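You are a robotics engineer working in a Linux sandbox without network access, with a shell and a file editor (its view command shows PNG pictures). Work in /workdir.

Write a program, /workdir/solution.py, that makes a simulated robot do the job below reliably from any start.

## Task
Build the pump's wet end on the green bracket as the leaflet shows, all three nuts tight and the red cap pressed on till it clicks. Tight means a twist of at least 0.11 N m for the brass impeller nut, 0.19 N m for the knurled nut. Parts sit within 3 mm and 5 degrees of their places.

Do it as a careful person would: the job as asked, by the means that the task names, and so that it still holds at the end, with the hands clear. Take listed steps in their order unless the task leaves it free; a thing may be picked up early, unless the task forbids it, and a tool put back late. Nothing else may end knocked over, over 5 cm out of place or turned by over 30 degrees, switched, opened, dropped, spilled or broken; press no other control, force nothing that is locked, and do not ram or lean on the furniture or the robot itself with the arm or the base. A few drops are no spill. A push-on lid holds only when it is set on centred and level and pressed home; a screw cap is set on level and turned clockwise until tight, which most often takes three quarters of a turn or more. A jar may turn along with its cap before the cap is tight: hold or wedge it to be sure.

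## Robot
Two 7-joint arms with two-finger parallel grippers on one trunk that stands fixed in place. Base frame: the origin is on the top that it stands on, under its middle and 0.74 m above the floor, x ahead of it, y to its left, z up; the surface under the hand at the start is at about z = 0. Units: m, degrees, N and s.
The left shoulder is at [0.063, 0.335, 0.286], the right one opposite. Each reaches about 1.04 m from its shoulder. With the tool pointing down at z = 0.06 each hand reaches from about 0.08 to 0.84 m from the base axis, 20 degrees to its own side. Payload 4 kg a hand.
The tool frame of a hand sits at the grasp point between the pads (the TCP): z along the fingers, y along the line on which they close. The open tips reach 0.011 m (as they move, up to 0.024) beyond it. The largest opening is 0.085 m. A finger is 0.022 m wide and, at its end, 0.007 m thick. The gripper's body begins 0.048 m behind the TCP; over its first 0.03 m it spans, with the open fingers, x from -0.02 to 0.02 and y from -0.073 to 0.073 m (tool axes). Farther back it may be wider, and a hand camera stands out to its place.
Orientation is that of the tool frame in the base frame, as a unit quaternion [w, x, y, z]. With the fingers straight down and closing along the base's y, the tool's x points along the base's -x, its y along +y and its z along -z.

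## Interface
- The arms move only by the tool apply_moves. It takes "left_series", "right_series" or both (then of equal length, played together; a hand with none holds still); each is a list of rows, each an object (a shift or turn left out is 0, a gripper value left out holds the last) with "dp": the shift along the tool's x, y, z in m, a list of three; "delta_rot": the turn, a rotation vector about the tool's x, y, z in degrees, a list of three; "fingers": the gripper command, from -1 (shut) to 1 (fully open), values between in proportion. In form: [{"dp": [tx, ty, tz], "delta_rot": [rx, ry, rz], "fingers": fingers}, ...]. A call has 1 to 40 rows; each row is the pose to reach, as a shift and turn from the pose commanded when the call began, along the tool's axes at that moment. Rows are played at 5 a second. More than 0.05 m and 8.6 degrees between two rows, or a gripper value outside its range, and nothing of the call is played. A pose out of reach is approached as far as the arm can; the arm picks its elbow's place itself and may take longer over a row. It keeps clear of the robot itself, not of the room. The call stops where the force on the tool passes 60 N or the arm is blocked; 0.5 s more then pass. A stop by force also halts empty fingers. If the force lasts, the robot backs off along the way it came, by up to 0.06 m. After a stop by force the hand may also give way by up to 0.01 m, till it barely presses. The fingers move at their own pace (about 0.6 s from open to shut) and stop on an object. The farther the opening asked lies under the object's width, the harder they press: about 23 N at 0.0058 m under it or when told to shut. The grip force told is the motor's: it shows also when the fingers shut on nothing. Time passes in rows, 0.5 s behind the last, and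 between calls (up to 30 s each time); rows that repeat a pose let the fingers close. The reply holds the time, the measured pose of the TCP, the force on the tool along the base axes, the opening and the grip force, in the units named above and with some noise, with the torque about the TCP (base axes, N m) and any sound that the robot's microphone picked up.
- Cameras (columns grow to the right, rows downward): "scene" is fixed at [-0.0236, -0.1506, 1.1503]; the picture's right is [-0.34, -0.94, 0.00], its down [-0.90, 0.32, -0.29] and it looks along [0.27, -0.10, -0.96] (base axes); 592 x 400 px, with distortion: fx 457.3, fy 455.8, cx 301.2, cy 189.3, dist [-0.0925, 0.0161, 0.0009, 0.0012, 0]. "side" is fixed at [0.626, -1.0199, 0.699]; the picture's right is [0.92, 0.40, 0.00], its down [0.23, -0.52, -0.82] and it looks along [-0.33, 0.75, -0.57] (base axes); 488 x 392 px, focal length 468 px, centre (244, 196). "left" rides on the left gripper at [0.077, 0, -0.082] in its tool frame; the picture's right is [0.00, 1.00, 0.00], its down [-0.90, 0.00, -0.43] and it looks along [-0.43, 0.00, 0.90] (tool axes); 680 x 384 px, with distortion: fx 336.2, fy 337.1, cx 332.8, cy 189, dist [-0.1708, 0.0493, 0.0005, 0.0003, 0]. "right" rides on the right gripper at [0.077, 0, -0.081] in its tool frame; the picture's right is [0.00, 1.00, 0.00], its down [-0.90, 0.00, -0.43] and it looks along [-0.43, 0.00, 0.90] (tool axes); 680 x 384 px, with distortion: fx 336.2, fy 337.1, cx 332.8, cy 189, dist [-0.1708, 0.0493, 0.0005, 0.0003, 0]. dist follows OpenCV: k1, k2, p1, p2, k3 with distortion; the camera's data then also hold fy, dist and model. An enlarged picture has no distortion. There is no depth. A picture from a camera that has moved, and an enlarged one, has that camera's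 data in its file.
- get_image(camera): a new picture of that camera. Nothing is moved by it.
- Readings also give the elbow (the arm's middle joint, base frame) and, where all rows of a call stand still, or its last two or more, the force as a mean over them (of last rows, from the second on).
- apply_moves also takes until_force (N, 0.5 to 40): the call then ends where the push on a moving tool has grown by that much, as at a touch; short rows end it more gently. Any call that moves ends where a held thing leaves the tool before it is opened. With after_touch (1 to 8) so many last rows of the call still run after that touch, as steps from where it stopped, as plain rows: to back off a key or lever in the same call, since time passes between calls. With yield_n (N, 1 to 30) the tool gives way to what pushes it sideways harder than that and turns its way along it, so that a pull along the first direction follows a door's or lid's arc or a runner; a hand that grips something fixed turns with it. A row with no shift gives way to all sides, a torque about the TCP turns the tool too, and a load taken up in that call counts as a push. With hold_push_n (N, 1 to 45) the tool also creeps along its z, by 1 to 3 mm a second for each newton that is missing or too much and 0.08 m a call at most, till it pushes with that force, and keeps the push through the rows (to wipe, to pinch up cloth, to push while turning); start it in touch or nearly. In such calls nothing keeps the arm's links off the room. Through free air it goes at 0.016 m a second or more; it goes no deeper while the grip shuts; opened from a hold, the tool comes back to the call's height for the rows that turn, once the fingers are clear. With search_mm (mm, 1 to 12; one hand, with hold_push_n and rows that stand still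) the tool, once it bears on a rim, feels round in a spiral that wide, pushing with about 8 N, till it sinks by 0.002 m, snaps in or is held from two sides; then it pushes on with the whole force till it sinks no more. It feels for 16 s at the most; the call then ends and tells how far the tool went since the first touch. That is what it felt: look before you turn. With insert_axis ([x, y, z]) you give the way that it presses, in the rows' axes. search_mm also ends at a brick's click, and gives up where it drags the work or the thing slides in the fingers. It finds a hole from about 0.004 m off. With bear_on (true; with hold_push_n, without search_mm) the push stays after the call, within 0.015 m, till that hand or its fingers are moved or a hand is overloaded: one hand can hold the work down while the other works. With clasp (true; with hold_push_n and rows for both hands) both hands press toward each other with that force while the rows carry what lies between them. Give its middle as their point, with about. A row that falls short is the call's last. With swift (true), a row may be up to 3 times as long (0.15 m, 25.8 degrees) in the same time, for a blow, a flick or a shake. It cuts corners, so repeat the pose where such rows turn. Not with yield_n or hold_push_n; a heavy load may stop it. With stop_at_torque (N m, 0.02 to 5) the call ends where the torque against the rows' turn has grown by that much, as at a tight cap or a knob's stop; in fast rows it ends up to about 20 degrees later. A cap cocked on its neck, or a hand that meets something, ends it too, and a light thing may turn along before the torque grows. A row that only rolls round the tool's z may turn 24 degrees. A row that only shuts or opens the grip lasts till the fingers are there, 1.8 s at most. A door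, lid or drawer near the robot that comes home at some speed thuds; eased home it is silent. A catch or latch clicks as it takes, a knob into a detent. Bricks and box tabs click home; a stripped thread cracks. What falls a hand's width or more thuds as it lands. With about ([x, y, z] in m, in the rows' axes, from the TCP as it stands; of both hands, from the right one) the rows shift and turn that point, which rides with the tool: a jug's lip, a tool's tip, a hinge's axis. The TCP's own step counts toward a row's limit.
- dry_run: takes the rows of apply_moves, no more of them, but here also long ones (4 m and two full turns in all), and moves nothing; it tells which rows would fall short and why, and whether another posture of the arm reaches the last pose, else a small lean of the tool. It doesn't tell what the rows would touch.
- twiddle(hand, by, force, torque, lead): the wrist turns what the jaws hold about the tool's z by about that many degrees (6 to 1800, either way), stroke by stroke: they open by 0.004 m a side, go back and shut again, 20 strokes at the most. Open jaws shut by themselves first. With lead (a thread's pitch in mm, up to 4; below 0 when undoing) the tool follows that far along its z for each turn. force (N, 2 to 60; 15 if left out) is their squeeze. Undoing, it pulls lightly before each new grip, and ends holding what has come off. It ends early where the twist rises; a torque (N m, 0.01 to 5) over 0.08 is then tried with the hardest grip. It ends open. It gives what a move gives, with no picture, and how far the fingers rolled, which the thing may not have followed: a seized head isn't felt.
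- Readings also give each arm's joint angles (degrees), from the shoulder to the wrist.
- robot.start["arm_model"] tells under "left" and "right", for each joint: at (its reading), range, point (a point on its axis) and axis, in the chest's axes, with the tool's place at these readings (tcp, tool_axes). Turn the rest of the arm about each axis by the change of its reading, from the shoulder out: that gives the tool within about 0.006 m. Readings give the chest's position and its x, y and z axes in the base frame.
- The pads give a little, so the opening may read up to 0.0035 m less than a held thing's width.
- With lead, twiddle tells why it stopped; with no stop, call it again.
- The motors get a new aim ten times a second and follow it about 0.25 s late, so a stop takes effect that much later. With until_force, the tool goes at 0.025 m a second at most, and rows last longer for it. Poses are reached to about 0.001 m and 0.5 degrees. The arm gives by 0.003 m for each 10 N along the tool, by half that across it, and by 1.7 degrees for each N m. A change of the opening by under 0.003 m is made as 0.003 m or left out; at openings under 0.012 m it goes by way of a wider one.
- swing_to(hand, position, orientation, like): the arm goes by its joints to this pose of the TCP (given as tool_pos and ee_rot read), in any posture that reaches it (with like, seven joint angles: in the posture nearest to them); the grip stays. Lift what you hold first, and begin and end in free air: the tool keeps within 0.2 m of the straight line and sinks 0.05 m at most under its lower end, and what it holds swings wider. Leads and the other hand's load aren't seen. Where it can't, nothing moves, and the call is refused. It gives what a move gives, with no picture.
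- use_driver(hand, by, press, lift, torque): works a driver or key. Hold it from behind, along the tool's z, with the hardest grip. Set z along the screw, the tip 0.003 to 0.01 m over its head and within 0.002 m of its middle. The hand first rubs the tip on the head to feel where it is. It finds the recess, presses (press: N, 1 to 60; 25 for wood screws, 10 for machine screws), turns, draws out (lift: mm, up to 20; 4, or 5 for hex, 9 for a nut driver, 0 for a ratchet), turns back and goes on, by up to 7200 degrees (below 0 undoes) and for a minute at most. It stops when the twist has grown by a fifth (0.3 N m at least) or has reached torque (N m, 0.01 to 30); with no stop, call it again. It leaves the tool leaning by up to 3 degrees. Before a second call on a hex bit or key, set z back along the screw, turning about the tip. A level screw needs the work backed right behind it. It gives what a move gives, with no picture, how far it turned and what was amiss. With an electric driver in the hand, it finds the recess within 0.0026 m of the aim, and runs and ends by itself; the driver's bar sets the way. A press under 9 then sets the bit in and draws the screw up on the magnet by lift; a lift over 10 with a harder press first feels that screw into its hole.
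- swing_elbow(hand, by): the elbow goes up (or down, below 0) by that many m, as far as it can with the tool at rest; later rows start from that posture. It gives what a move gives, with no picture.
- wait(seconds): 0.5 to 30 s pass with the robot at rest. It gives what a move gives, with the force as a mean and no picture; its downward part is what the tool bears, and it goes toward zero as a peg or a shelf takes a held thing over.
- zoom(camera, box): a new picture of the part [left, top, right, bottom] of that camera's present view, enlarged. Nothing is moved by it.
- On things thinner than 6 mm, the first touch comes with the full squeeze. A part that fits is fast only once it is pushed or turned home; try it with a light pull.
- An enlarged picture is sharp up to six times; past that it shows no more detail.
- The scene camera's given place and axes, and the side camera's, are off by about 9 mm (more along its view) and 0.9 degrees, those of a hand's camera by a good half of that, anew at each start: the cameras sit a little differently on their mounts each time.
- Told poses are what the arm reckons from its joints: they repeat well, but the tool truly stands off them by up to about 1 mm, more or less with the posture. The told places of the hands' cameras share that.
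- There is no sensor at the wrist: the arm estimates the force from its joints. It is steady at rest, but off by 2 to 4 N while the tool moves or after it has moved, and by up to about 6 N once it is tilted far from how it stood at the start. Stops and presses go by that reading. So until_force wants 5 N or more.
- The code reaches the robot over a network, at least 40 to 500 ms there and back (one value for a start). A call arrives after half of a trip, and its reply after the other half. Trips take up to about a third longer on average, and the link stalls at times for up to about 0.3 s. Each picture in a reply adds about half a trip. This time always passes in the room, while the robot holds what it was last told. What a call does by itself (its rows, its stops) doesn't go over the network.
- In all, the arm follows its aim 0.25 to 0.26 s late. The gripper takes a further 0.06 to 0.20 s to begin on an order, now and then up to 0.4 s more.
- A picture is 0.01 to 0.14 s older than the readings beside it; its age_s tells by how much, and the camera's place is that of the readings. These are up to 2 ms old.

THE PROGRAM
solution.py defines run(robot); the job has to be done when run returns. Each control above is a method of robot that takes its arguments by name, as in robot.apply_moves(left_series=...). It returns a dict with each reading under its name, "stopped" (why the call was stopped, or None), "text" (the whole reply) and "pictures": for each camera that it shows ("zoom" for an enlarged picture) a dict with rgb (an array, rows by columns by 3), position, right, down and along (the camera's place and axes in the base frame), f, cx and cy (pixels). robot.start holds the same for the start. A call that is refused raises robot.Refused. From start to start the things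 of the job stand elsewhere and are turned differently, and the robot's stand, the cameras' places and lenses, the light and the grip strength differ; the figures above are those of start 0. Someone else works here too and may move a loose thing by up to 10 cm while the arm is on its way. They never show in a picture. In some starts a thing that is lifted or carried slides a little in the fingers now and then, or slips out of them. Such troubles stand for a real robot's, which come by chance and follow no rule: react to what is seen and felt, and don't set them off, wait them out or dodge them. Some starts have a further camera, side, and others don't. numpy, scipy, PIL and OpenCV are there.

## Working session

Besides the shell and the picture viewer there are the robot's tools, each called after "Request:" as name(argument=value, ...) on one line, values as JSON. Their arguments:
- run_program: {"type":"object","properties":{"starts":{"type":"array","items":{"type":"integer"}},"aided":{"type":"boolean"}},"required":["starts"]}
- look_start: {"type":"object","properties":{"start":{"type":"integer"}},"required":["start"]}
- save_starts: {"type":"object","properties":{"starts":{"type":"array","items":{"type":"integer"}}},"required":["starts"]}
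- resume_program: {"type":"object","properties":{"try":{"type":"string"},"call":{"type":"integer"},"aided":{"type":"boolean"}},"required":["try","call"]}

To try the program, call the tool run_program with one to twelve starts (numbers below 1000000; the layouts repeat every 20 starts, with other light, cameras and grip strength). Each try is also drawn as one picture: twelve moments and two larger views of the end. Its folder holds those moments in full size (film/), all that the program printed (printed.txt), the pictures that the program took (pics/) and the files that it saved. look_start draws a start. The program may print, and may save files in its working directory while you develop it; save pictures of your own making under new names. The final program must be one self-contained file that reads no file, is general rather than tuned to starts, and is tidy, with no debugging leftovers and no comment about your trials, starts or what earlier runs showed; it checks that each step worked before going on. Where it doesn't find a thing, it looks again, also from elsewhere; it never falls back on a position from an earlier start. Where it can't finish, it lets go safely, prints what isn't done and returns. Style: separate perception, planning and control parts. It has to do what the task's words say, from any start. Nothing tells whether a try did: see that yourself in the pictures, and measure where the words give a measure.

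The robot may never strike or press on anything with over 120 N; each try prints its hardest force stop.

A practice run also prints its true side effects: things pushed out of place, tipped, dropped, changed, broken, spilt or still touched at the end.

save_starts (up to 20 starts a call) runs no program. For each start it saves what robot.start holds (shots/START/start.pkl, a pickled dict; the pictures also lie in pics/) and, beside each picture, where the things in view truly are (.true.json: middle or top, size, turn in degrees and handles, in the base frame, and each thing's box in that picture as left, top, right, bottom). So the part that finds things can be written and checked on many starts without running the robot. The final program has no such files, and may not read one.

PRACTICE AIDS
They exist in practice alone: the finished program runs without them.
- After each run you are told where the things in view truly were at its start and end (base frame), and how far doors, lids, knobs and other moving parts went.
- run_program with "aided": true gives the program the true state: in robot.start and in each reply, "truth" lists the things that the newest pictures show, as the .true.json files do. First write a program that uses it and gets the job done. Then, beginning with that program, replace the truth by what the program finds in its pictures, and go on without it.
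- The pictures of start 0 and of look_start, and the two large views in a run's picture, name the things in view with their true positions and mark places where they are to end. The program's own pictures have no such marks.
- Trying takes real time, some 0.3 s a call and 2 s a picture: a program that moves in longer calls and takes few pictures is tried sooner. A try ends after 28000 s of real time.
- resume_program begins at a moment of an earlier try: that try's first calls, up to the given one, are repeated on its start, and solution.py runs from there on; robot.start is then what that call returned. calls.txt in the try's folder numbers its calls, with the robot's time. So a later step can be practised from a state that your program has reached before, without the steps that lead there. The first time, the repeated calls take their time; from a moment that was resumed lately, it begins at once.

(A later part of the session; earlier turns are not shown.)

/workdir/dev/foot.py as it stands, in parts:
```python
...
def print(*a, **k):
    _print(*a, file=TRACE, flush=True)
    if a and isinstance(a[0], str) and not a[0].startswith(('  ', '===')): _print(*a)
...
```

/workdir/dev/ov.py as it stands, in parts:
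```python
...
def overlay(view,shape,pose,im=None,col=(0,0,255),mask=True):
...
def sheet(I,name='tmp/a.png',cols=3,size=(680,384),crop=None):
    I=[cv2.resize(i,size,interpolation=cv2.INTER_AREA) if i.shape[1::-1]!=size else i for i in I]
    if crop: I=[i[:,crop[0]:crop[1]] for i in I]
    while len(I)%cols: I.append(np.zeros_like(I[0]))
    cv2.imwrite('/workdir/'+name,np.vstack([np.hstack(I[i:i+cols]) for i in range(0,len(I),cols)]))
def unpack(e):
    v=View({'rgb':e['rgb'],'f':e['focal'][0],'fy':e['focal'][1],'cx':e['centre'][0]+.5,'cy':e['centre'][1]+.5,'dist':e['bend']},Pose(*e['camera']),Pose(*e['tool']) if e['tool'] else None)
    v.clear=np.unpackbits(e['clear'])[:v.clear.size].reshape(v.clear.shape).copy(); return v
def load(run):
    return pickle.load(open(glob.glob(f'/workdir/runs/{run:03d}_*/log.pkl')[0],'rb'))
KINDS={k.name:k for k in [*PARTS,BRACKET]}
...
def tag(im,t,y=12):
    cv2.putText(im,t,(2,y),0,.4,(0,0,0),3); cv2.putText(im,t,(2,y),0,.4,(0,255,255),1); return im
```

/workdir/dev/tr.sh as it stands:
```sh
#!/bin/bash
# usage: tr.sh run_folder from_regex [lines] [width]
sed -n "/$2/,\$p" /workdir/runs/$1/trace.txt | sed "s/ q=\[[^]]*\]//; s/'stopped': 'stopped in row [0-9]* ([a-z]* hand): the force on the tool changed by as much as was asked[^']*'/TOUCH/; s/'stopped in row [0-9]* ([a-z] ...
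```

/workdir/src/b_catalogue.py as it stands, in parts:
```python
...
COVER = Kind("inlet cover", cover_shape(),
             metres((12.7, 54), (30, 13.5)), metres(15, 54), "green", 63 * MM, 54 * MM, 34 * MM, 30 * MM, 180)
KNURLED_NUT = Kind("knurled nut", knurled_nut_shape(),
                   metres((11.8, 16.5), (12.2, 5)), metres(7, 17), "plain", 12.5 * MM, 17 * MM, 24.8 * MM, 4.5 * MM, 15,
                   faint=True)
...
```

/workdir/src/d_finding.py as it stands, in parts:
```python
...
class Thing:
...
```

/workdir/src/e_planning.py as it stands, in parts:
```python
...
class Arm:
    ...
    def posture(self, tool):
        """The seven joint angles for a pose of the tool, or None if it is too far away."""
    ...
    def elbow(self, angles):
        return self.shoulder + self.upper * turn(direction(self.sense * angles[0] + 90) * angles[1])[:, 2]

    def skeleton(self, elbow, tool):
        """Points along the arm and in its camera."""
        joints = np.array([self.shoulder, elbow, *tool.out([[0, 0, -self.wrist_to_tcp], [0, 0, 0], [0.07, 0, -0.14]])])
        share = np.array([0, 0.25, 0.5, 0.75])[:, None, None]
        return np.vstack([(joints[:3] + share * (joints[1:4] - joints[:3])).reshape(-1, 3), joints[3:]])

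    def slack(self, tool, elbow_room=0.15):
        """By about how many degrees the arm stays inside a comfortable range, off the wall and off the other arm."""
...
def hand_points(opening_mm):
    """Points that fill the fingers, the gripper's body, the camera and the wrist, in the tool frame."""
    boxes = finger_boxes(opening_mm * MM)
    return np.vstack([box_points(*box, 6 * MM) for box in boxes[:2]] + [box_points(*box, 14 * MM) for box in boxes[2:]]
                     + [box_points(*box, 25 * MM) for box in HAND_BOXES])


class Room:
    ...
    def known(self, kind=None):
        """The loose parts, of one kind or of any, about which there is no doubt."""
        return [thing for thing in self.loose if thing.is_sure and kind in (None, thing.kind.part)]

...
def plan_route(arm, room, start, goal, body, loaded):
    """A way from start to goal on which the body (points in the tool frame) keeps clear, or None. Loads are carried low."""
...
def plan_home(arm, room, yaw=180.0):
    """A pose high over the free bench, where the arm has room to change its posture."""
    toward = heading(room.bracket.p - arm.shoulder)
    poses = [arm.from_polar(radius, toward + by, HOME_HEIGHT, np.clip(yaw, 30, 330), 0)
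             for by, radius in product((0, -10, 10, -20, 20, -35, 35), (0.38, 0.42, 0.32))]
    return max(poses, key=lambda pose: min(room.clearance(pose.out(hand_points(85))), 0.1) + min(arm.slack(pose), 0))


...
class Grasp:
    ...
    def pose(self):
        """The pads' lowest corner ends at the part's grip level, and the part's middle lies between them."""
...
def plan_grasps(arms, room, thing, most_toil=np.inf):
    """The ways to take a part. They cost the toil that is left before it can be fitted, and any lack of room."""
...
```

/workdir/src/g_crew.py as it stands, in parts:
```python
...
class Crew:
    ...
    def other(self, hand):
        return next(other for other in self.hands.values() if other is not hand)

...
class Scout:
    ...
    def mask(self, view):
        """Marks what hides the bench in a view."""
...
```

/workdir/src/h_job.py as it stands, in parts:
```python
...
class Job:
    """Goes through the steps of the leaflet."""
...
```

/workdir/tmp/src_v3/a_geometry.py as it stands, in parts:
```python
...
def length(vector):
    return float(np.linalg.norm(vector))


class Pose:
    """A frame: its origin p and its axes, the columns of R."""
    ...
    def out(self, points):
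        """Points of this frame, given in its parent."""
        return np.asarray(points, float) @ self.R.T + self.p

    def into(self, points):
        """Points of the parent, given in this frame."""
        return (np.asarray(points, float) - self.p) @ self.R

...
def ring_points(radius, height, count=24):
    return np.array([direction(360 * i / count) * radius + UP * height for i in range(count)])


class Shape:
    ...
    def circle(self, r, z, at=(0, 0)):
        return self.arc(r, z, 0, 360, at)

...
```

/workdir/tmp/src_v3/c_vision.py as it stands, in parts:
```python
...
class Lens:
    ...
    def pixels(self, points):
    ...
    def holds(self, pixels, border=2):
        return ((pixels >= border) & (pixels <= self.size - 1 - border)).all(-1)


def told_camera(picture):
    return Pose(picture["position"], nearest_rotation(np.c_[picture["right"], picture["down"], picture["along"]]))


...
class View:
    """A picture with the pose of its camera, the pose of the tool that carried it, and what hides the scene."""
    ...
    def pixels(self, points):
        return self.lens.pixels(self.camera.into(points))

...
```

```bash
cd /workdir; dev/tr.sh 027_start57 '=== step 9' 900 200 | grep -vE "recognise.*None" | grep -E 'Trouble|cover|scan|===|take|dry' | cut -c1-170 | head -70
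```

```text
=== step 9 inlet cover call 309 real 437
Trouble with the inlet cover: none is to be seen within reach.
  recognise [('inlet', 0.89)] [-58.0, -153.0] -> inlet cover [-72.8, -150.2, -0.7] yaw=134.4 tilt=0.0 s=0.84  | true-est [0.8, 0.2, 0.7] tilt 0
  recognise [('inlet', 0.47)] [-72.0, -150.0] -> inlet cover [-72.8, -150.2, -0.8] yaw=134.5 tilt=0.0 s=0.85  | true-est [0.8, 0.2, 0.8] tilt 0
  scan 4 10.6 s; missing {'inlet cover': 1}
  recognise [('inlet', 0.93), ('inlet', 0.68)] [-65.0, -148.0] -> inlet cover [-72.5, -150.0, -0.7] yaw=134.6 tilt=0.0 s=0.84  | true-est [0.5, -0.0, 0.7] tilt 0
  scan 4 13.6 s; missing {'inlet cover': 1}
  scan 4 6.0 s; missing {'inlet cover': 1}
  recognise [('inlet', 0.9)] [-59.0, -153.0] -> inlet cover [-73.1, -150.3, -1.0] yaw=134.4 tilt=0.0 s=0.85  | true-est [1.1, 0.3, 1.0] tilt 0
  recognise [('inlet', 0.77)] [-73.0, -150.0] -> inlet cover [-73.1, -150.3, -1.0] yaw=134.4 tilt=0.0 s=0.85  | true-est [1.1, 0.3, 1.0] tilt 0
  scan 4 14.2 s; missing {'inlet cover': 1}
  scan 4 10.2 s; missing {'inlet cover': 1}
  recognise [('inlet', 0.94), ('inlet', 0.75)] [-64.0, -150.0] -> inlet cover [-72.4, -150.0, -0.6] yaw=134.5 tilt=0.0 s=0.82  | true-est [0.4, -0.0, 0.6] tilt 0
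  scan 4 16.6 s; missing {'inlet cover': 1}
  scan 4 13.7 s; missing {'inlet cover': 1}
  recognise [('inlet', 0.96), ('inlet', 0.74)] [-64.0, -153.0] -> inlet cover [-72.5, -149.8, -0.8] yaw=134.5 tilt=0.0 s=0.84  | true-est [0.5, -0.2, 0.8] tilt 0
  recognise [('inlet', 0.45), ('knurl', 0.37)] [40.0, 36.0] -> inlet cover108 [56.9, 23.9, -0.0] yaw=-41.3 tilt=0.0 s=0.43  | true-est [-128.9, -173.9, -3.7] tilt 0
  scan 4 10.5 s; missing {}
Trouble with the inlet cover: none is to be seen within reach.
  recognise [('inlet', 0.86)] [-56.0, -155.0] -> inlet cover [-73.1, -150.0, -0.8] yaw=134.4 tilt=0.0 s=0.85  | true-est [1.1, -0.0, 0.8] tilt 0
  recognise [('inlet', 0.77)] [-72.0, -150.0] -> inlet cover [-73.2, -150.0, -1.0] yaw=134.4 tilt=0.0 s=0.86  | true-est [1.2, 0.0, 1.0] tilt 0
  scan 4 11.1 s; missing {'inlet cover': 1}
  recognise [('inlet', 1.01), ('inlet', 0.73)] [-63.0, -154.0] -> inlet cover [-72.2, -149.7, -0.8] yaw=134.5 tilt=0.0 s=0.84  | true-est [0.2, -0.3, 0.8] tilt 0
  recognise [('inlet', 0.25)] [55.0, -6.0] -> inlet cover108 [59.8, 9.1, -0.0] yaw=-41.1 tilt=0.0 s=0.44  | true-est [-131.8, -159.1, -3.7] tilt 0
  scan 4 10.6 s; missing {}
Trouble with the inlet cover: none is to be seen within reach.
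  recognise [('inlet', 0.86)] [-56.0, -154.0] -> inlet cover [-72.9, -149.9, -0.9] yaw=134.4 tilt=0.0 s=0.85  | true-est [0.9, -0.1, 0.9] tilt 0
  recognise [('inlet', 0.78)] [-72.0, -149.0] -> inlet cover [-73.1, -149.8, -1.0] yaw=134.4 tilt=0.0 s=0.85  | true-est [1.1, -0.2, 1.0] tilt 0
  scan 4 13.7 s; missing {'inlet cover': 1}
  recognise [('inlet', 1.01), ('inlet', 0.73)] [-64.0, -153.0] -> inlet cover [-72.3, -149.9, -0.9] yaw=134.5 tilt=0.0 s=0.83  | true-est [0.3, -0.1, 0.9] tilt 0
  recognise [('inlet', 0.25)] [54.0, -6.0] -> inlet cover108 [60.2, 8.8, -0.0] yaw=-40.6 tilt=0.0 s=0.43  | true-est [-132.2, -158.8, -3.7] tilt 0
  scan 4 12.8 s; missing {'inlet cover': 1}
  recognise [('inlet', 0.9)] [-57.0, -152.0] -> inlet cover [-72.8, -150.3, -0.8] yaw=134.4 tilt=0.0 s=0.84  | true-est [0.8, 0.3, 0.8] tilt 0
  recognise [('inlet', 0.49)] [-72.0, -149.0] -> inlet cover [-72.8, -150.2, -0.8] yaw=134.4 tilt=0.0 s=0.85  | true-est [0.8, 0.2, 0.8] tilt 0
  scan 4 12.0 s; missing {'inlet cover': 1}
  recognise [('inlet', 0.89)] [-58.0, -153.0] -> inlet cover [-72.3, -150.2, -0.9] yaw=134.4 tilt=0.0 s=0.85  | true-est [0.3, 0.2, 0.9] tilt 0
  recognise [('inlet', 0.78)] [-71.0, -149.0] -> inlet cover [-72.3, -150.3, -1.0] yaw=134.4 tilt=0.0 s=0.85  | true-est [0.3, 0.3, 1.0] tilt 0
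  scan 4 14.9 s; missing {'inlet cover': 1}
  recognise [('inlet', 0.93), ('inlet', 0.75)] [-63.0, -149.0] -> inlet cover [-72.1, -149.6, -0.6] yaw=134.4 tilt=0.0 s=0.82  | true-est [0.1, -0.4, 0.6] tilt 0
  scan 4 13.4 s; missing {'inlet cover': 1}
  scan 4 12.2 s; missing {'inlet cover': 1}
  scan 4 14.0 s; missing {'inlet cover': 1}
  recognise [('inlet', 0.97), ('inlet', 0.75)] [-65.0, -153.0] -> inlet cover [-72.3, -149.9, -0.7] yaw=134.5 tilt=0.0 s=0.84  | true-est [0.3, -0.1, 0.7] tilt 0
  recognise [('inlet', 0.45), ('knurl', 0.36)] [40.0, 35.0] -> inlet cover108 [57.2, 24.1, -0.0] yaw=-41.3 tilt=0.0 s=0.43  | true-est [-129.2, -174.1, -3.7] tilt 0
  scan 4 11.2 s; missing {'inlet cover': 1}
  scan 4 10.1 s; missing {'inlet cover': 1}
  recognise [('inlet', 0.95), ('inlet', 0.75)] [-63.0, -150.0] -> inlet cover [-72.2, -150.0, -0.6] yaw=134.5 tilt=0.0 s=0.82  | true-est [0.2, 0.0, 0.6] tilt 0
  scan 4 14.1 s; missing {'inlet cover': 1}
  scan 4 13.4 s; missing {'inlet cover': 1}
  scan 4 13.4 s; missing {'inlet cover': 1}
  recognise [('inlet', 0.94), ('inlet', 0.74)] [-64.0, -150.0] -> inlet cover [-72.2, -149.5, -0.6] yaw=134.5 tilt=0.0 s=0.83  | true-est [0.2, -0.5, 0.6] tilt 0
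  scan 4 15.4 s; missing {'inlet cover': 1}
  recognise [('inlet', 0.95), ('inlet', 0.74)] [-63.0, -150.0] -> inlet cover [-72.3, -149.5, -0.6] yaw=134.5 tilt=0.0 s=0.82  | true-est [0.3, -0.5, 0.6] tilt 0
  scan 4 12.8 s; missing {'inlet cover': 1}
  scan 4 11.0 s; missing {'inlet cover': 1}
  recognise [('inlet', 0.92), ('inlet', 0.73)] [-64.0, -150.0] -> inlet cover [-72.4, -149.7, -0.7] yaw=134.4 tilt=0.0 s=0.82  | true-est [0.4, -0.3, 0.7] tilt 0
  scan 4 13.2 s; missing {'inlet cover': 1}
  recognise [('inlet', 0.94), ('inlet', 0.74)] [-63.0, -150.0] -> inlet cover [-72.4, -149.8, -0.6] yaw=134.5 tilt=0.0 s=0.82  | true-est [0.4, -0.2, 0.6] tilt 0
  scan 4 13.8 s; missing {'inlet cover': 1}
Trouble with the inlet cover: none is to be seen within reach.
  recognise [('inlet', 0.81), ('inlet', 0.8)] [-56.0, -155.0] -> inlet cover [-72.0, -151.2, -1.0] yaw=134.6 tilt=0.0 s=0.84  | true-est [0.0, 1.2, 1.0] tilt 0
  scan 4 9.4 s; missing {'inlet cover': 1}
  recognise [('inlet', 0.68)] [-59.0, -145.0] -> inlet cover [-71.8, -151.8, -0.4] yaw=133.0 tilt=0.0 s=0.71  | true-est [-0.2, 1.8, 0.4] tilt 0
  recognise [('inlet', 0.25)] [60.0, 15.0] -> inlet cover108 [64.7, 13.8, -0.0] yaw=-41.2 tilt=0.0 s=0.42  | true-est [-136.7, -163.8, -3.7] tilt 0
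  scan 4 10.2 s; missing {'inlet cover': 1}
  scan 4 5.9 s; missing {'inlet cover': 1}
  recognise [('inlet', 0.82), ('inlet', 0.74)] [-59.0, -149.0] -> inlet cover [-71.7, -151.7, -0.8] yaw=135.9 tilt=0.0 s=0.81  | true-est [-0.3, 1.7, 0.8] tilt 0
  scan 4 10.3 s; missing {'inlet cover': 1}
  scan 4 7.1 s; missing {'inlet cover': 1}
  recognise [('inlet', 0.76), ('inlet', 0.76)] [-70.0, -151.0] -> inlet cover [-72.1, -151.0, -1.4] yaw=134.6 tilt=0.0 s=0.87  | true-est [0.1, 1.0, 1.4] tilt 0
```

```bash
cd /workdir; sed -n '/=== step 9/,/=== step 11/p' runs/027_start57/trace.txt | grep -vE "recognise.*None|scan 4" | cut -c1-210 > tmp/x.txt; head -5 tmp/x.txt; grep -n -E 'take|Trouble|dry|===' tmp/x.txt | head -20;  n=$(grep -n take tmp/x.txt | head -1 | cut -d: -f1); sed -n "$((n-5)),$((n+22))p" tmp/x.txt
```

```text
=== step 9 inlet cover call 309 real 437
  #310 t=619.8 apply r n=7  p=[258.1, -4.4, 420.5] yaw=-89.0 F=[-1.8, -0.8, 0.2] w=24.8 q=[45, 10, -17, 75, 3, 96, 29] 
  #311 t=622.1 swing r n=0  p=[342.1, -227.6, 499.8] yaw=-160.2 F=[-1.2, -1.5, -0.8] w=24.8 q=[23, 0, 3, 71, 0, 109, 0] 
  #312 t=629.3 swing l n=0  p=[308.8, 43.7, 419.8] yaw=131.0 F=[1.3, 1.0, -1.4] w=69.6 q=[44, 9, -5, 76, 1, 95, -1] 
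  #313 t=644.4 apply l n=1  p=[309.3, 43.5, 420.1] yaw=131.1 F=[0.5, 1.1, 0.0] w=46.4 q=[44, 9, -5, 76, 1, 95, -1] 
1:=== step 9 inlet cover call 309 real 437
17:Trouble with the inlet cover: none is to be seen within reach.
43:Trouble with the inlet cover: none is to be seen within reach.
53:Trouble with the inlet cover: none is to be seen within reach.
126:Trouble with the inlet cover: none is to be seen within reach.
189:  take left lean=0 yaw=-46 cost=68 suits=True
209:=== step 10 knurled nut call 941 real 1286
215:  take right lean=-30 yaw=-155 cost=100 suits=False
230:  take right lean=0 yaw=-152 cost=26 suits=True
261:=== step 11 knurled nut call 994 real 1414
  recognise [('knurl', 0.73), ('knurl', 0.72)] [154.0, -270.0] -> knurled nut [154.3, -270.2, -0.3] yaw=10.0 tilt=0.0 s=0.76  | true-est [0.7, 0.2, 0.8] tilt 0
  recognise [('knurl', 0.46)] [-34.0, -188.0] -> knurled nut [-35.5, -185.6, -0.0] yaw=4.9 tilt=0.0 s=0.30  | true-est [196.5, 52.6, 0.5] tilt 0
  recognise [('inlet', 0.32), ('knurl', 0.3)] [50.0, 56.0] -> knurled nut [40.1, 56.6, -0.0] yaw=2.5 tilt=0.0 s=0.29  | true-est [120.9, -189.6, 0.5] tilt 0
  #918 t=1334.6 apply l n=21  p=[-72.6, -149.3, 106.8] yaw=-45.4 F=[2.2, 1.3, 0.0] w=46.4 q=[89, 41, -27, 92, 22, 53, 102] 
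  recognise [('inlet', 0.85)] [-73.0, -150.0] -> inlet cover [-72.2, -148.7, 0.0] yaw=134.5 tilt=0.0 s=0.80  | true-est [0.2, -1.3, -0.0] tilt 0
  take left lean=0 yaw=-46 cost=68 suits=True
  recognise [('inlet', 0.75)] [-72.0, -149.0] -> inlet cover [-72.2, -148.7, 0.1] yaw=134.5 tilt=0.0 s=0.78  | true-est [0.2, -1.3, -0.1] tilt 0
  scan 1 5.3 s; missing {'inlet cover': 1}
  #925 t=1340.6 apply l n=3  p=[-72.1, -148.2, 82.9] yaw=-45.4 F=[-0.5, -0.5, 0.9] w=46.4 q=[89, 43, -26, 93, 23, 49, 101] 
  close inlet cover [-72.3, -148.4, 0.5] yaw=134.5 tilt=0.0 s=0.80  | true-est [0.3, -1.6, -0.5] tilt 0
  #927 t=1342.9 apply l n=4 {'until_force': 8} p=[-71.9, -148.1, 52.9] yaw=-45.5 F=[0.6, 0.0, 0.5] w=46.4 q=[90, 46, -25, 94, 25, 45, 100] 
  #928 t=1343.9 apply l n=2  p=[-71.9, -148.3, 53.2] yaw=-45.4 F=[0.6, 0.0, 0.5] w=46.4 q=[90, 46, -25, 94, 25, 45, 100] 
  close inlet cover [-72.4, -148.5, 0.4] yaw=134.5 tilt=0.0 s=0.80  | true-est [0.4, -1.5, -0.4] tilt 0
  #930 t=1345.5 apply l n=2  p=[-72.1, -148.6, 53.3] yaw=-45.4 F=[2.6, 1.2, 0.1] w=33.9 q=[90, 46, -25, 94, 25, 45, 100] 
  #931 t=1346.5 apply l n=2  p=[-72.9, -148.4, 107.5] yaw=-45.4 F=[1.8, -0.2, -2.5] w=33.9 q=[89, 41, -26, 92, 21, 53, 102] 
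  #932 t=1351.6 apply l n=22  p=[296.5, 56.4, 203.6] yaw=45.0 F=[-0.2, -1.1, -2.2] w=33.9 q=[46, 14, -4, 111, 1, 55, 85] 
  held inlet cover [-0.3, 0.7, 53.0] yaw=-179.8 tilt=0.4 s=0.67 was [0.2, 0.0, 52.9] -179.9  | true-est [1.2, -0.1, 0.6] tilt 0
  refit [-0.31, -0.02, 0.17] 0.01 0.68
  #935 t=1353.3 apply l n=3  p=[296.7, 56.2, 192.8] yaw=45.0 F=[0.1, 0.5, -2.2] w=33.9 q=[46, 15, -4, 112, 1, 53, 84] 
  #936 t=1355.4 apply l n=5 {'until_force': 10} p=[296.4, 56.2, 160.4] yaw=45.0 F=[1.9, -1.5, -2.4] w=33.9 q=[46, 18, -4, 115, 2, 47, 84] 
  #937 t=1356.6 apply l n=3  p=[296.5, 56.1, 160.6] yaw=45.0 F=[1.7, -1.6, -2.3] w=33.9 q=[46, 18, -4, 115, 2, 47, 84] 
  #938 t=1358.0 apply l n=4 {'until_force': 8} p=[296.5, 56.1, 155.1] yaw=45.0 F=[1.1, -0.3, 3.2] w=33.9 q=[46, 19, -4, 115, 2, 46, 84] 
  #939 t=1359.6 apply l n=2  p=[296.4, 56.2, 155.1] yaw=45.0 F=[2.2, -1.5, -0.2] w=43.2 q=[46, 19, -4, 115, 2, 46, 84] 
  #940 t=1361.2 apply l n=5  p=[296.1, 55.8, 179.7] yaw=45.0 F=[1.1, 1.0, -0.3] w=43.2 q=[46, 17, -4, 113, 2, 50, 84] 
  seated inlet cover [297.0, 56.9, 101.7] yaw=-135.0 tilt=0.2 s=0.65 off [0.3, 0.3, -0.1]  | true-est [1.1, -0.8, 0.3] tilt 0
=== step 10 knurled nut call 941 real 1286
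  #942 t=1364.2 apply l n=7  p=[309.5, 43.3, 419.9] yaw=44.9 F=[1.6, -1.3, -1.1] w=43.2 q=[44, 9, -6, 76, 1, 95, 85] 
  #943 t=1372.9 swing l n=0  p=[-43.2, 612.0, 499.9] yaw=-70.2 F=[0.8, -1.2, 0.1] w=43.2 q=[-71, -1, 39, 72, 0, 109, 0] 
```

View /workdir/runs/027_start57/film.png

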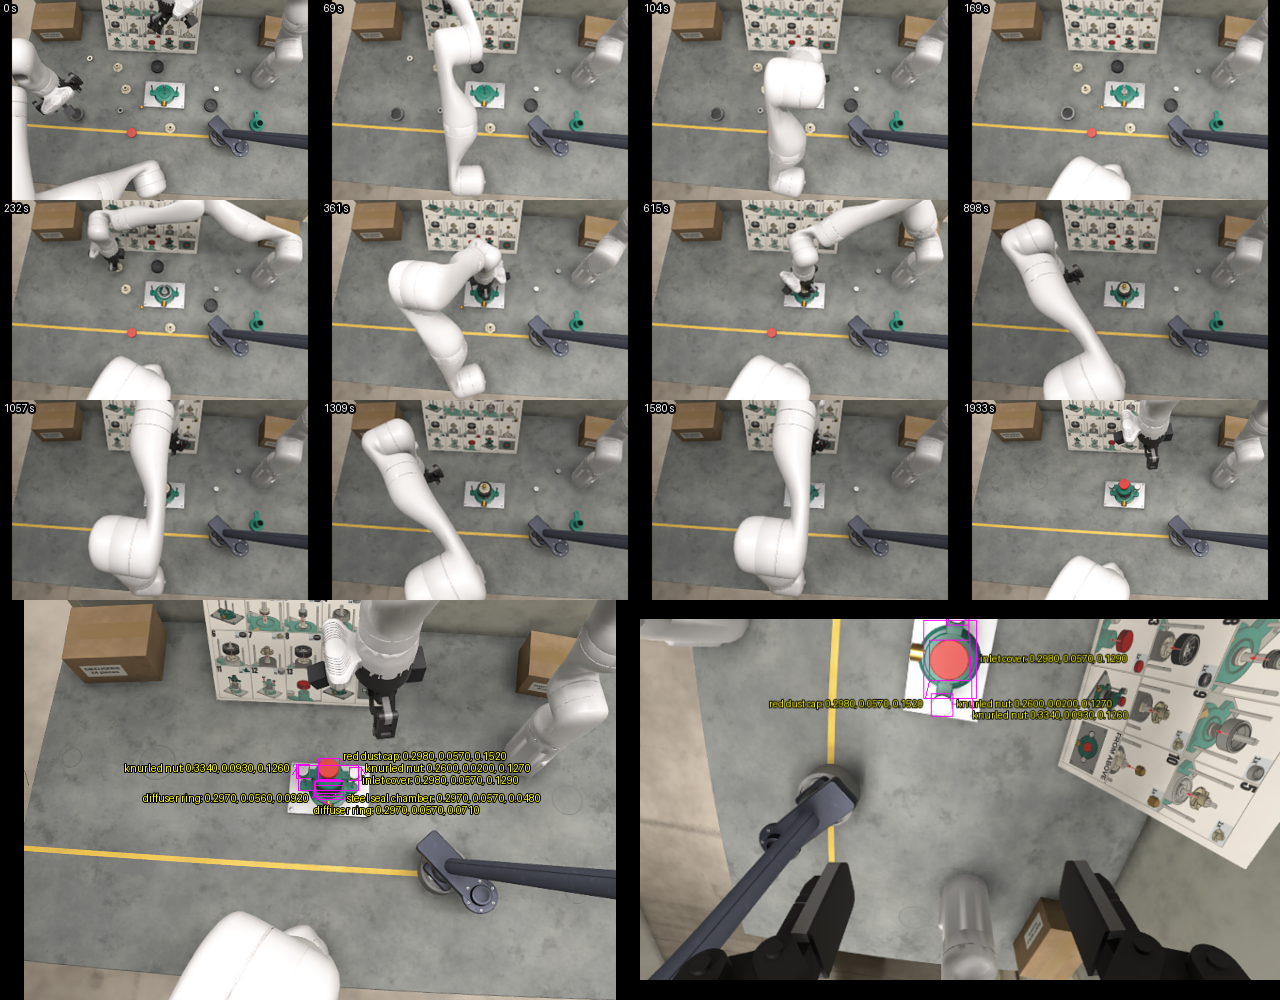

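```bash
cd /workdir; ls shots | tr '\n' ' '; cat > dev/off.py <<'E'
exec(open('/workdir/dev/ov.py').read())
class FakeRobot:
    Refused=RuntimeError
    def __init__(s,start): s.start=start
def offline(folder,i):
    n=int(folder.split('start')[1])%20
    f=[f for f in glob.glob('/workdir/shots/*/start.pkl') if int(f.split('/')[-2])%20==n][0]
    job=Job(FakeRobot(pickle.load(open(f,'rb')))); S=pickle.load(open(f'/workdir/runs/{folder}/state{i}.pkl','rb')); K=KINDS
    r = job.room; r.bracket, r.leaflet = Pose(*S['bracket']), Pose(*S['leaflet']); r.cartons.update(S.get('cartons', {}))
    r.loose[:] = [Thing(K[n], Pose(*p), *s) for n, p, *s in S['loose']]; r.built[:] = [Thing(K[n], Pose(*p)) for n, p, *s in S['built']]
    for s, h in job.crew.hands.items():
        d = S['hands'][s]; h.told_mount, h.mount_error, h.aim, h.opening = Pose(*d['told_mount']), Pose(*d['mount_error']), Pose(*d['aim']), d['opening']
        h.bracket = d['bracket'] and Pose(*d['bracket']); h.arm.parking = Pose(*d['parking'])
    for s, h in job.crew.hands.items():
        o = job.crew.other(h).arm; h.arm.neighbour = o.skeleton(o.elbow(o.posture(o.parking)), o.parking)
    job.crew.active = S['active'] and job.crew.hands[S['active']]
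    return job
E
cat > tmp/o1.py <<'E'
exec(open('/workdir/dev/off.py').read())
job=offline('027_start57',9); room=job.room; arms=job.crew.arms
print(arms['left'].limits.tolist(), arms['right'].shoulder, arms['right'].parking.p)
for kind in (COVER,KNURLED_NUT):
  for t in room.known(kind):
    G=sorted(plan_grasps(arms,room,t),key=lambda g:g.cost); print(kind.name,t.pose.p*1e3,len(G),{(g.side,g.lean) for g in G})
    for g in G[:6]:
        arm=arms[g.side]; r=plan_route(arm,room,plan_home(arm,room),g.hover,hand_points(85),None)
        print('  ',g.side,g.lean,round(g.yaw),round(g.cost),'slack',round(arm.slack(g.pose),1),'route',r and len(r))
L=[e for e in pickle.load(open('/workdir/runs/027_start57/log.pkl','rb')) if e['tag']=='rec' and e.get('lie')==108][:3]
I=[overlay(unpack(e),None,None) for e in L]
S=[e for e in pickle.load(open('/workdir/runs/027_start57/log.pkl','rb')) if e['tag']=='scan']
for e in S:
    v=unpack(e); px=v.pixels(np.array([0,0,.03]))
    if v.lens.holds(px,90) and len(I)<6 and v.camera.into([0,0,0])[2]>0 and all(length(v.camera.p-c)>.15 for c in globals().setdefault('CS',[])):
        CS.append(v.camera.p); I.append(tag(overlay(job.scout.mask(v),None,None),str(v.camera.p.round(2))))
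sheet(I,cols=3,size=(510,288))
E
python tmp/o1.py
```

```text
0 1 10 11 12 13 14 15 16 17 18 19 2 3 4 5 6 7 8 9 [[-175.0, 175.0], [-126.0, 126.0], [-175.0, 175.0], [2.0, 145.0], [-175.0, 175.0], [-117.0, 117.0], [-175.0, 175.0]] [ 0.06 -0.33  0.29] [ 0.34 -0.23  0.5 ]
inlet cover [ -72.65 -150.41   -0.88] 111 {('right', -12), ('left', 12), ('left', -20), ('left', -30), ('right', -20), ('left', 20), ('left', -12), ('right', 12), ('left', 30), ('right', -30), ('left', 0)}
   left 0 -46 28 slack 4.6 route None
   left 0 -31 28 slack 4.6 route None
   left 0 -16 31 slack 4.6 route None
   left 0 -61 31 slack 4.6 route None
   left 0 -76 37 slack 4.6 route None
   left 0 44 37 slack 4.6 route None
knurled nut [ 161.3  -133.5    -0.18] 94 {('right', -12), ('left', 12), ('left', -20), ('left', -30), ('right', -30), ('right', -20), ('left', -12), ('left', 30), ('left', 20), ('left', 0)}
   left 0 140 18 slack 4.4 route 16
   left 0 155 19 slack 4.4 route 16
   left 0 125 20 slack 4.4 route 15
   left 0 170 20 slack 4.4 route 16
   left 0 185 21 slack 4.4 route 17
   left 0 200 21 slack 4.4 route 11
knurled nut [ 154.53 -270.82   -0.3 ] 5 {('right', -30), ('left', -30)}
   right -30 227 115 slack 1.7 route 12
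   right -30 242 115 slack 0.4 route 12
   left -30 242 120 slack 4.5 route 28
   left -30 257 131 slack 3.6 route 30
   right -30 212 136 slack 2.1 route 12
```

View /workdir/tmp/a.png

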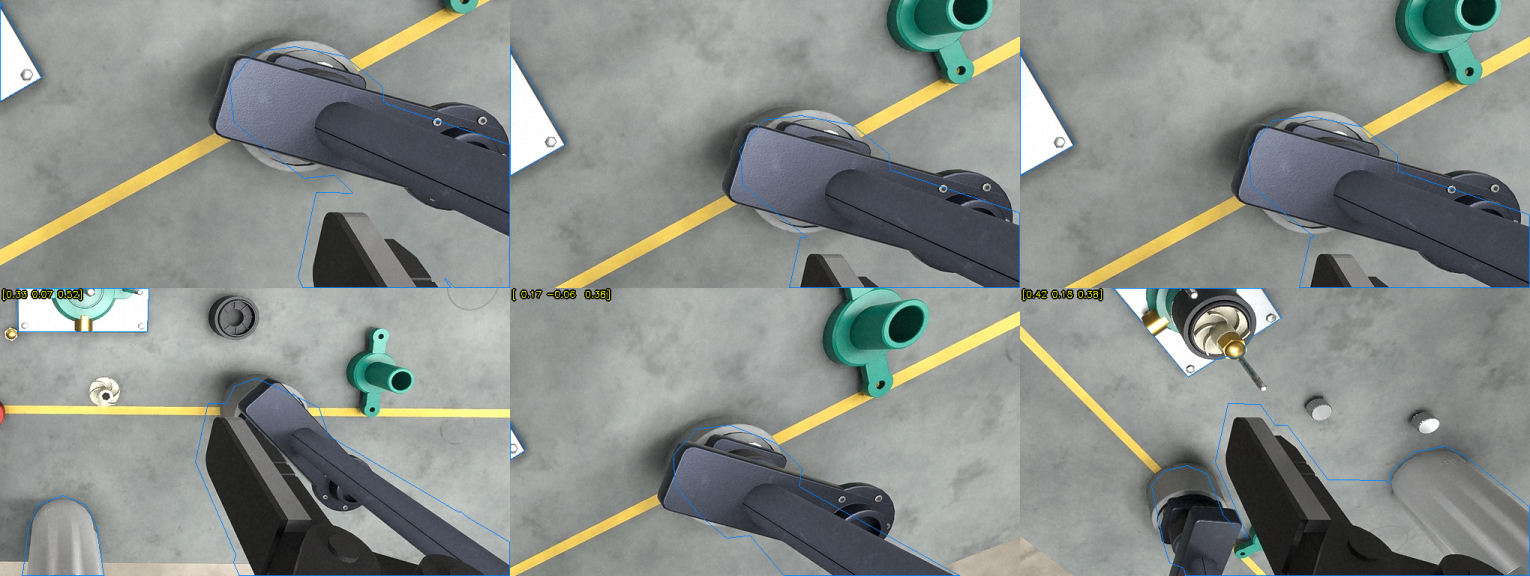

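```bash
cd /workdir; cat > tmp/o2.py <<'E'
exec(open('/workdir/dev/ov.py').read())
I=[]
for s in (0,1,2,5,17,12):
    st=pickle.load(open(f'/workdir/shots/{s}/start.pkl','rb'))
    if 'side' not in st['pictures']: continue
    p=st['pictures']['side']; v=View(p,told_camera(p)); im=cv2.resize(v.rgb[:,:,::-1],None,fx=2,fy=2,interpolation=cv2.INTER_CUBIC)
    for x,y,r,top in [(0, 0, 0.05, 0.11), (-0.01, 0, 0.025, .6),(.063,.335,.06,.3),(.063,-.335,.06,.3)]:
        for z in np.arange(0,top+.01,.1):
            for q in v.pixels(ring_points(r,z,24)+[x,y,0]): cv2.circle(im,tuple(((q+.5)*2).astype(int).tolist()),1,(0,0,255),-1)
    c=(v.pixels(np.array([0,0,.17]))*2).astype(int); im=cv2.copyMakeBorder(im,300,300,300,300,0)
    I.append(im[c[1]+300-200:c[1]+300+200,c[0]+300-190:c[0]+300+190])
sheet(I[:4],cols=4,size=(380,400))
E
python tmp/o2.py
```

```text
(no output)
```

View /workdir/tmp/a.png

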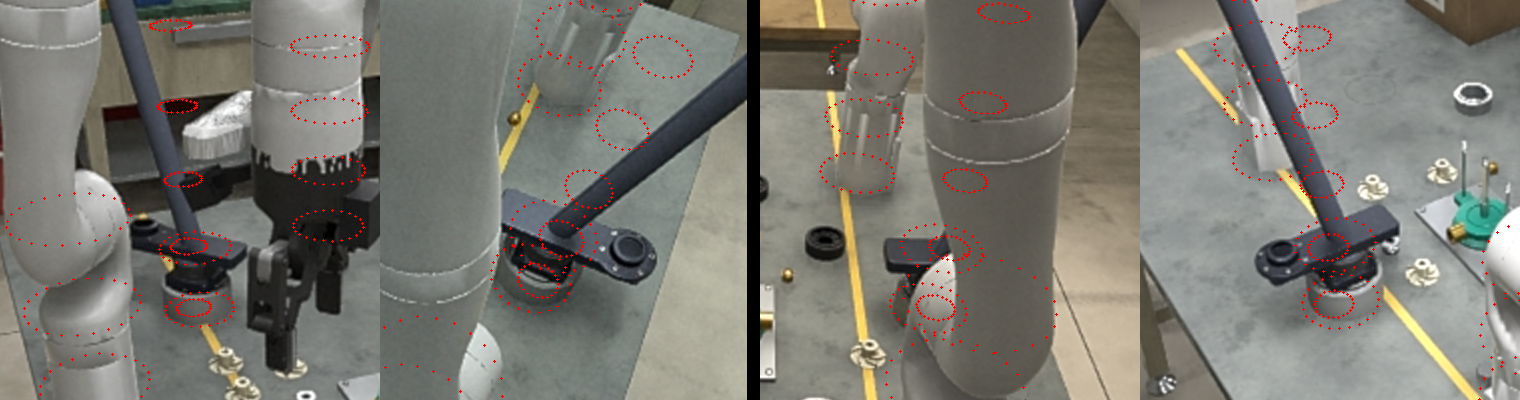

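```bash
cd /workdir; cat > tmp/o3.py <<'E'
exec(open('/workdir/dev/ov.py').read())
LOG=pickle.load(open('/workdir/runs/027_start57/log.pkl','rb'))
CS=[];V=[]
for e in [e for e in LOG if e['tag']=='scan']:
    v=unpack(e); px=v.pixels(np.array([0,0,.03]))
    if v.lens.holds(px,90) and v.camera.into([0,0,0])[2]>0 and all(length(v.camera.p-c)>.15 for c in CS): CS.append(v.camera.p); V.append(v)
def tri(obs):
    r=least_squares(lambda x: np.concatenate([V[i].pixels(x)-np.array(p)*680/510 for i,p in obs]),[0,0,.1]); return r.x*1e3,np.abs(r.fun).max().round(1)
print('flange',tri([(0,(335,197)),(1,(347,232))]))
print('post',tri([(0,(299,151)),(1,(252,203))]))
print('corner a',tri([(0,(274,94)),(1,(168,157))]),'corner b',tri([(0,(243,125)),(1,(147,212))]))
def ray(v,p):
    r=least_squares(lambda x: v.pixels(v.camera.out([*x,1]))-np.array(p)*680/510,[0,0]); return v.camera.R@np.r_[r.x,1]
n=[np.cross(ray(V[0],(299,151)),ray(V[0],(480,287))),np.cross(ray(V[1],(252,203)),ray(V[1],(405,287)))]
d=np.cross(*n); print(d/d[2])
I=[]
PIL=[(0,0,.05,.11),(.045,0,.04,.11),(-.08,0,.04,.11)]
for v in V[:6]:
    im=v.rgb[:,:,::-1].copy()
    for x,y,r,top in PIL:
        for q in v.pixels(ring_points(r,top,36)+[x,y,0]): cv2.circle(im,tuple((q+.5).astype(int).tolist()),1,(0,0,255),-1)
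    for z in np.arange(.1,.4,.03):
        for q in v.pixels(ring_points(.02,z,12)+[-.01-.2*(z-.1),0,0]): cv2.circle(im,tuple((q+.5).astype(int).tolist()),1,(0,255,255),-1)
    I.append(im)
sheet(I,cols=3,size=(510,288))
E
python tmp/o3.py
```

```text
flange (array([-128.18,    2.35,   53.7 ]), 4.3)
post (array([-13.88,  -2.9 ,  83.5 ]), 3.3)
corner a (array([ 78.08, -23.02, 109.81]), 4.0) corner b (array([ 73.33,  23.98, 102.43]), 7.0)
[-0.27  0.    1.  ]
```

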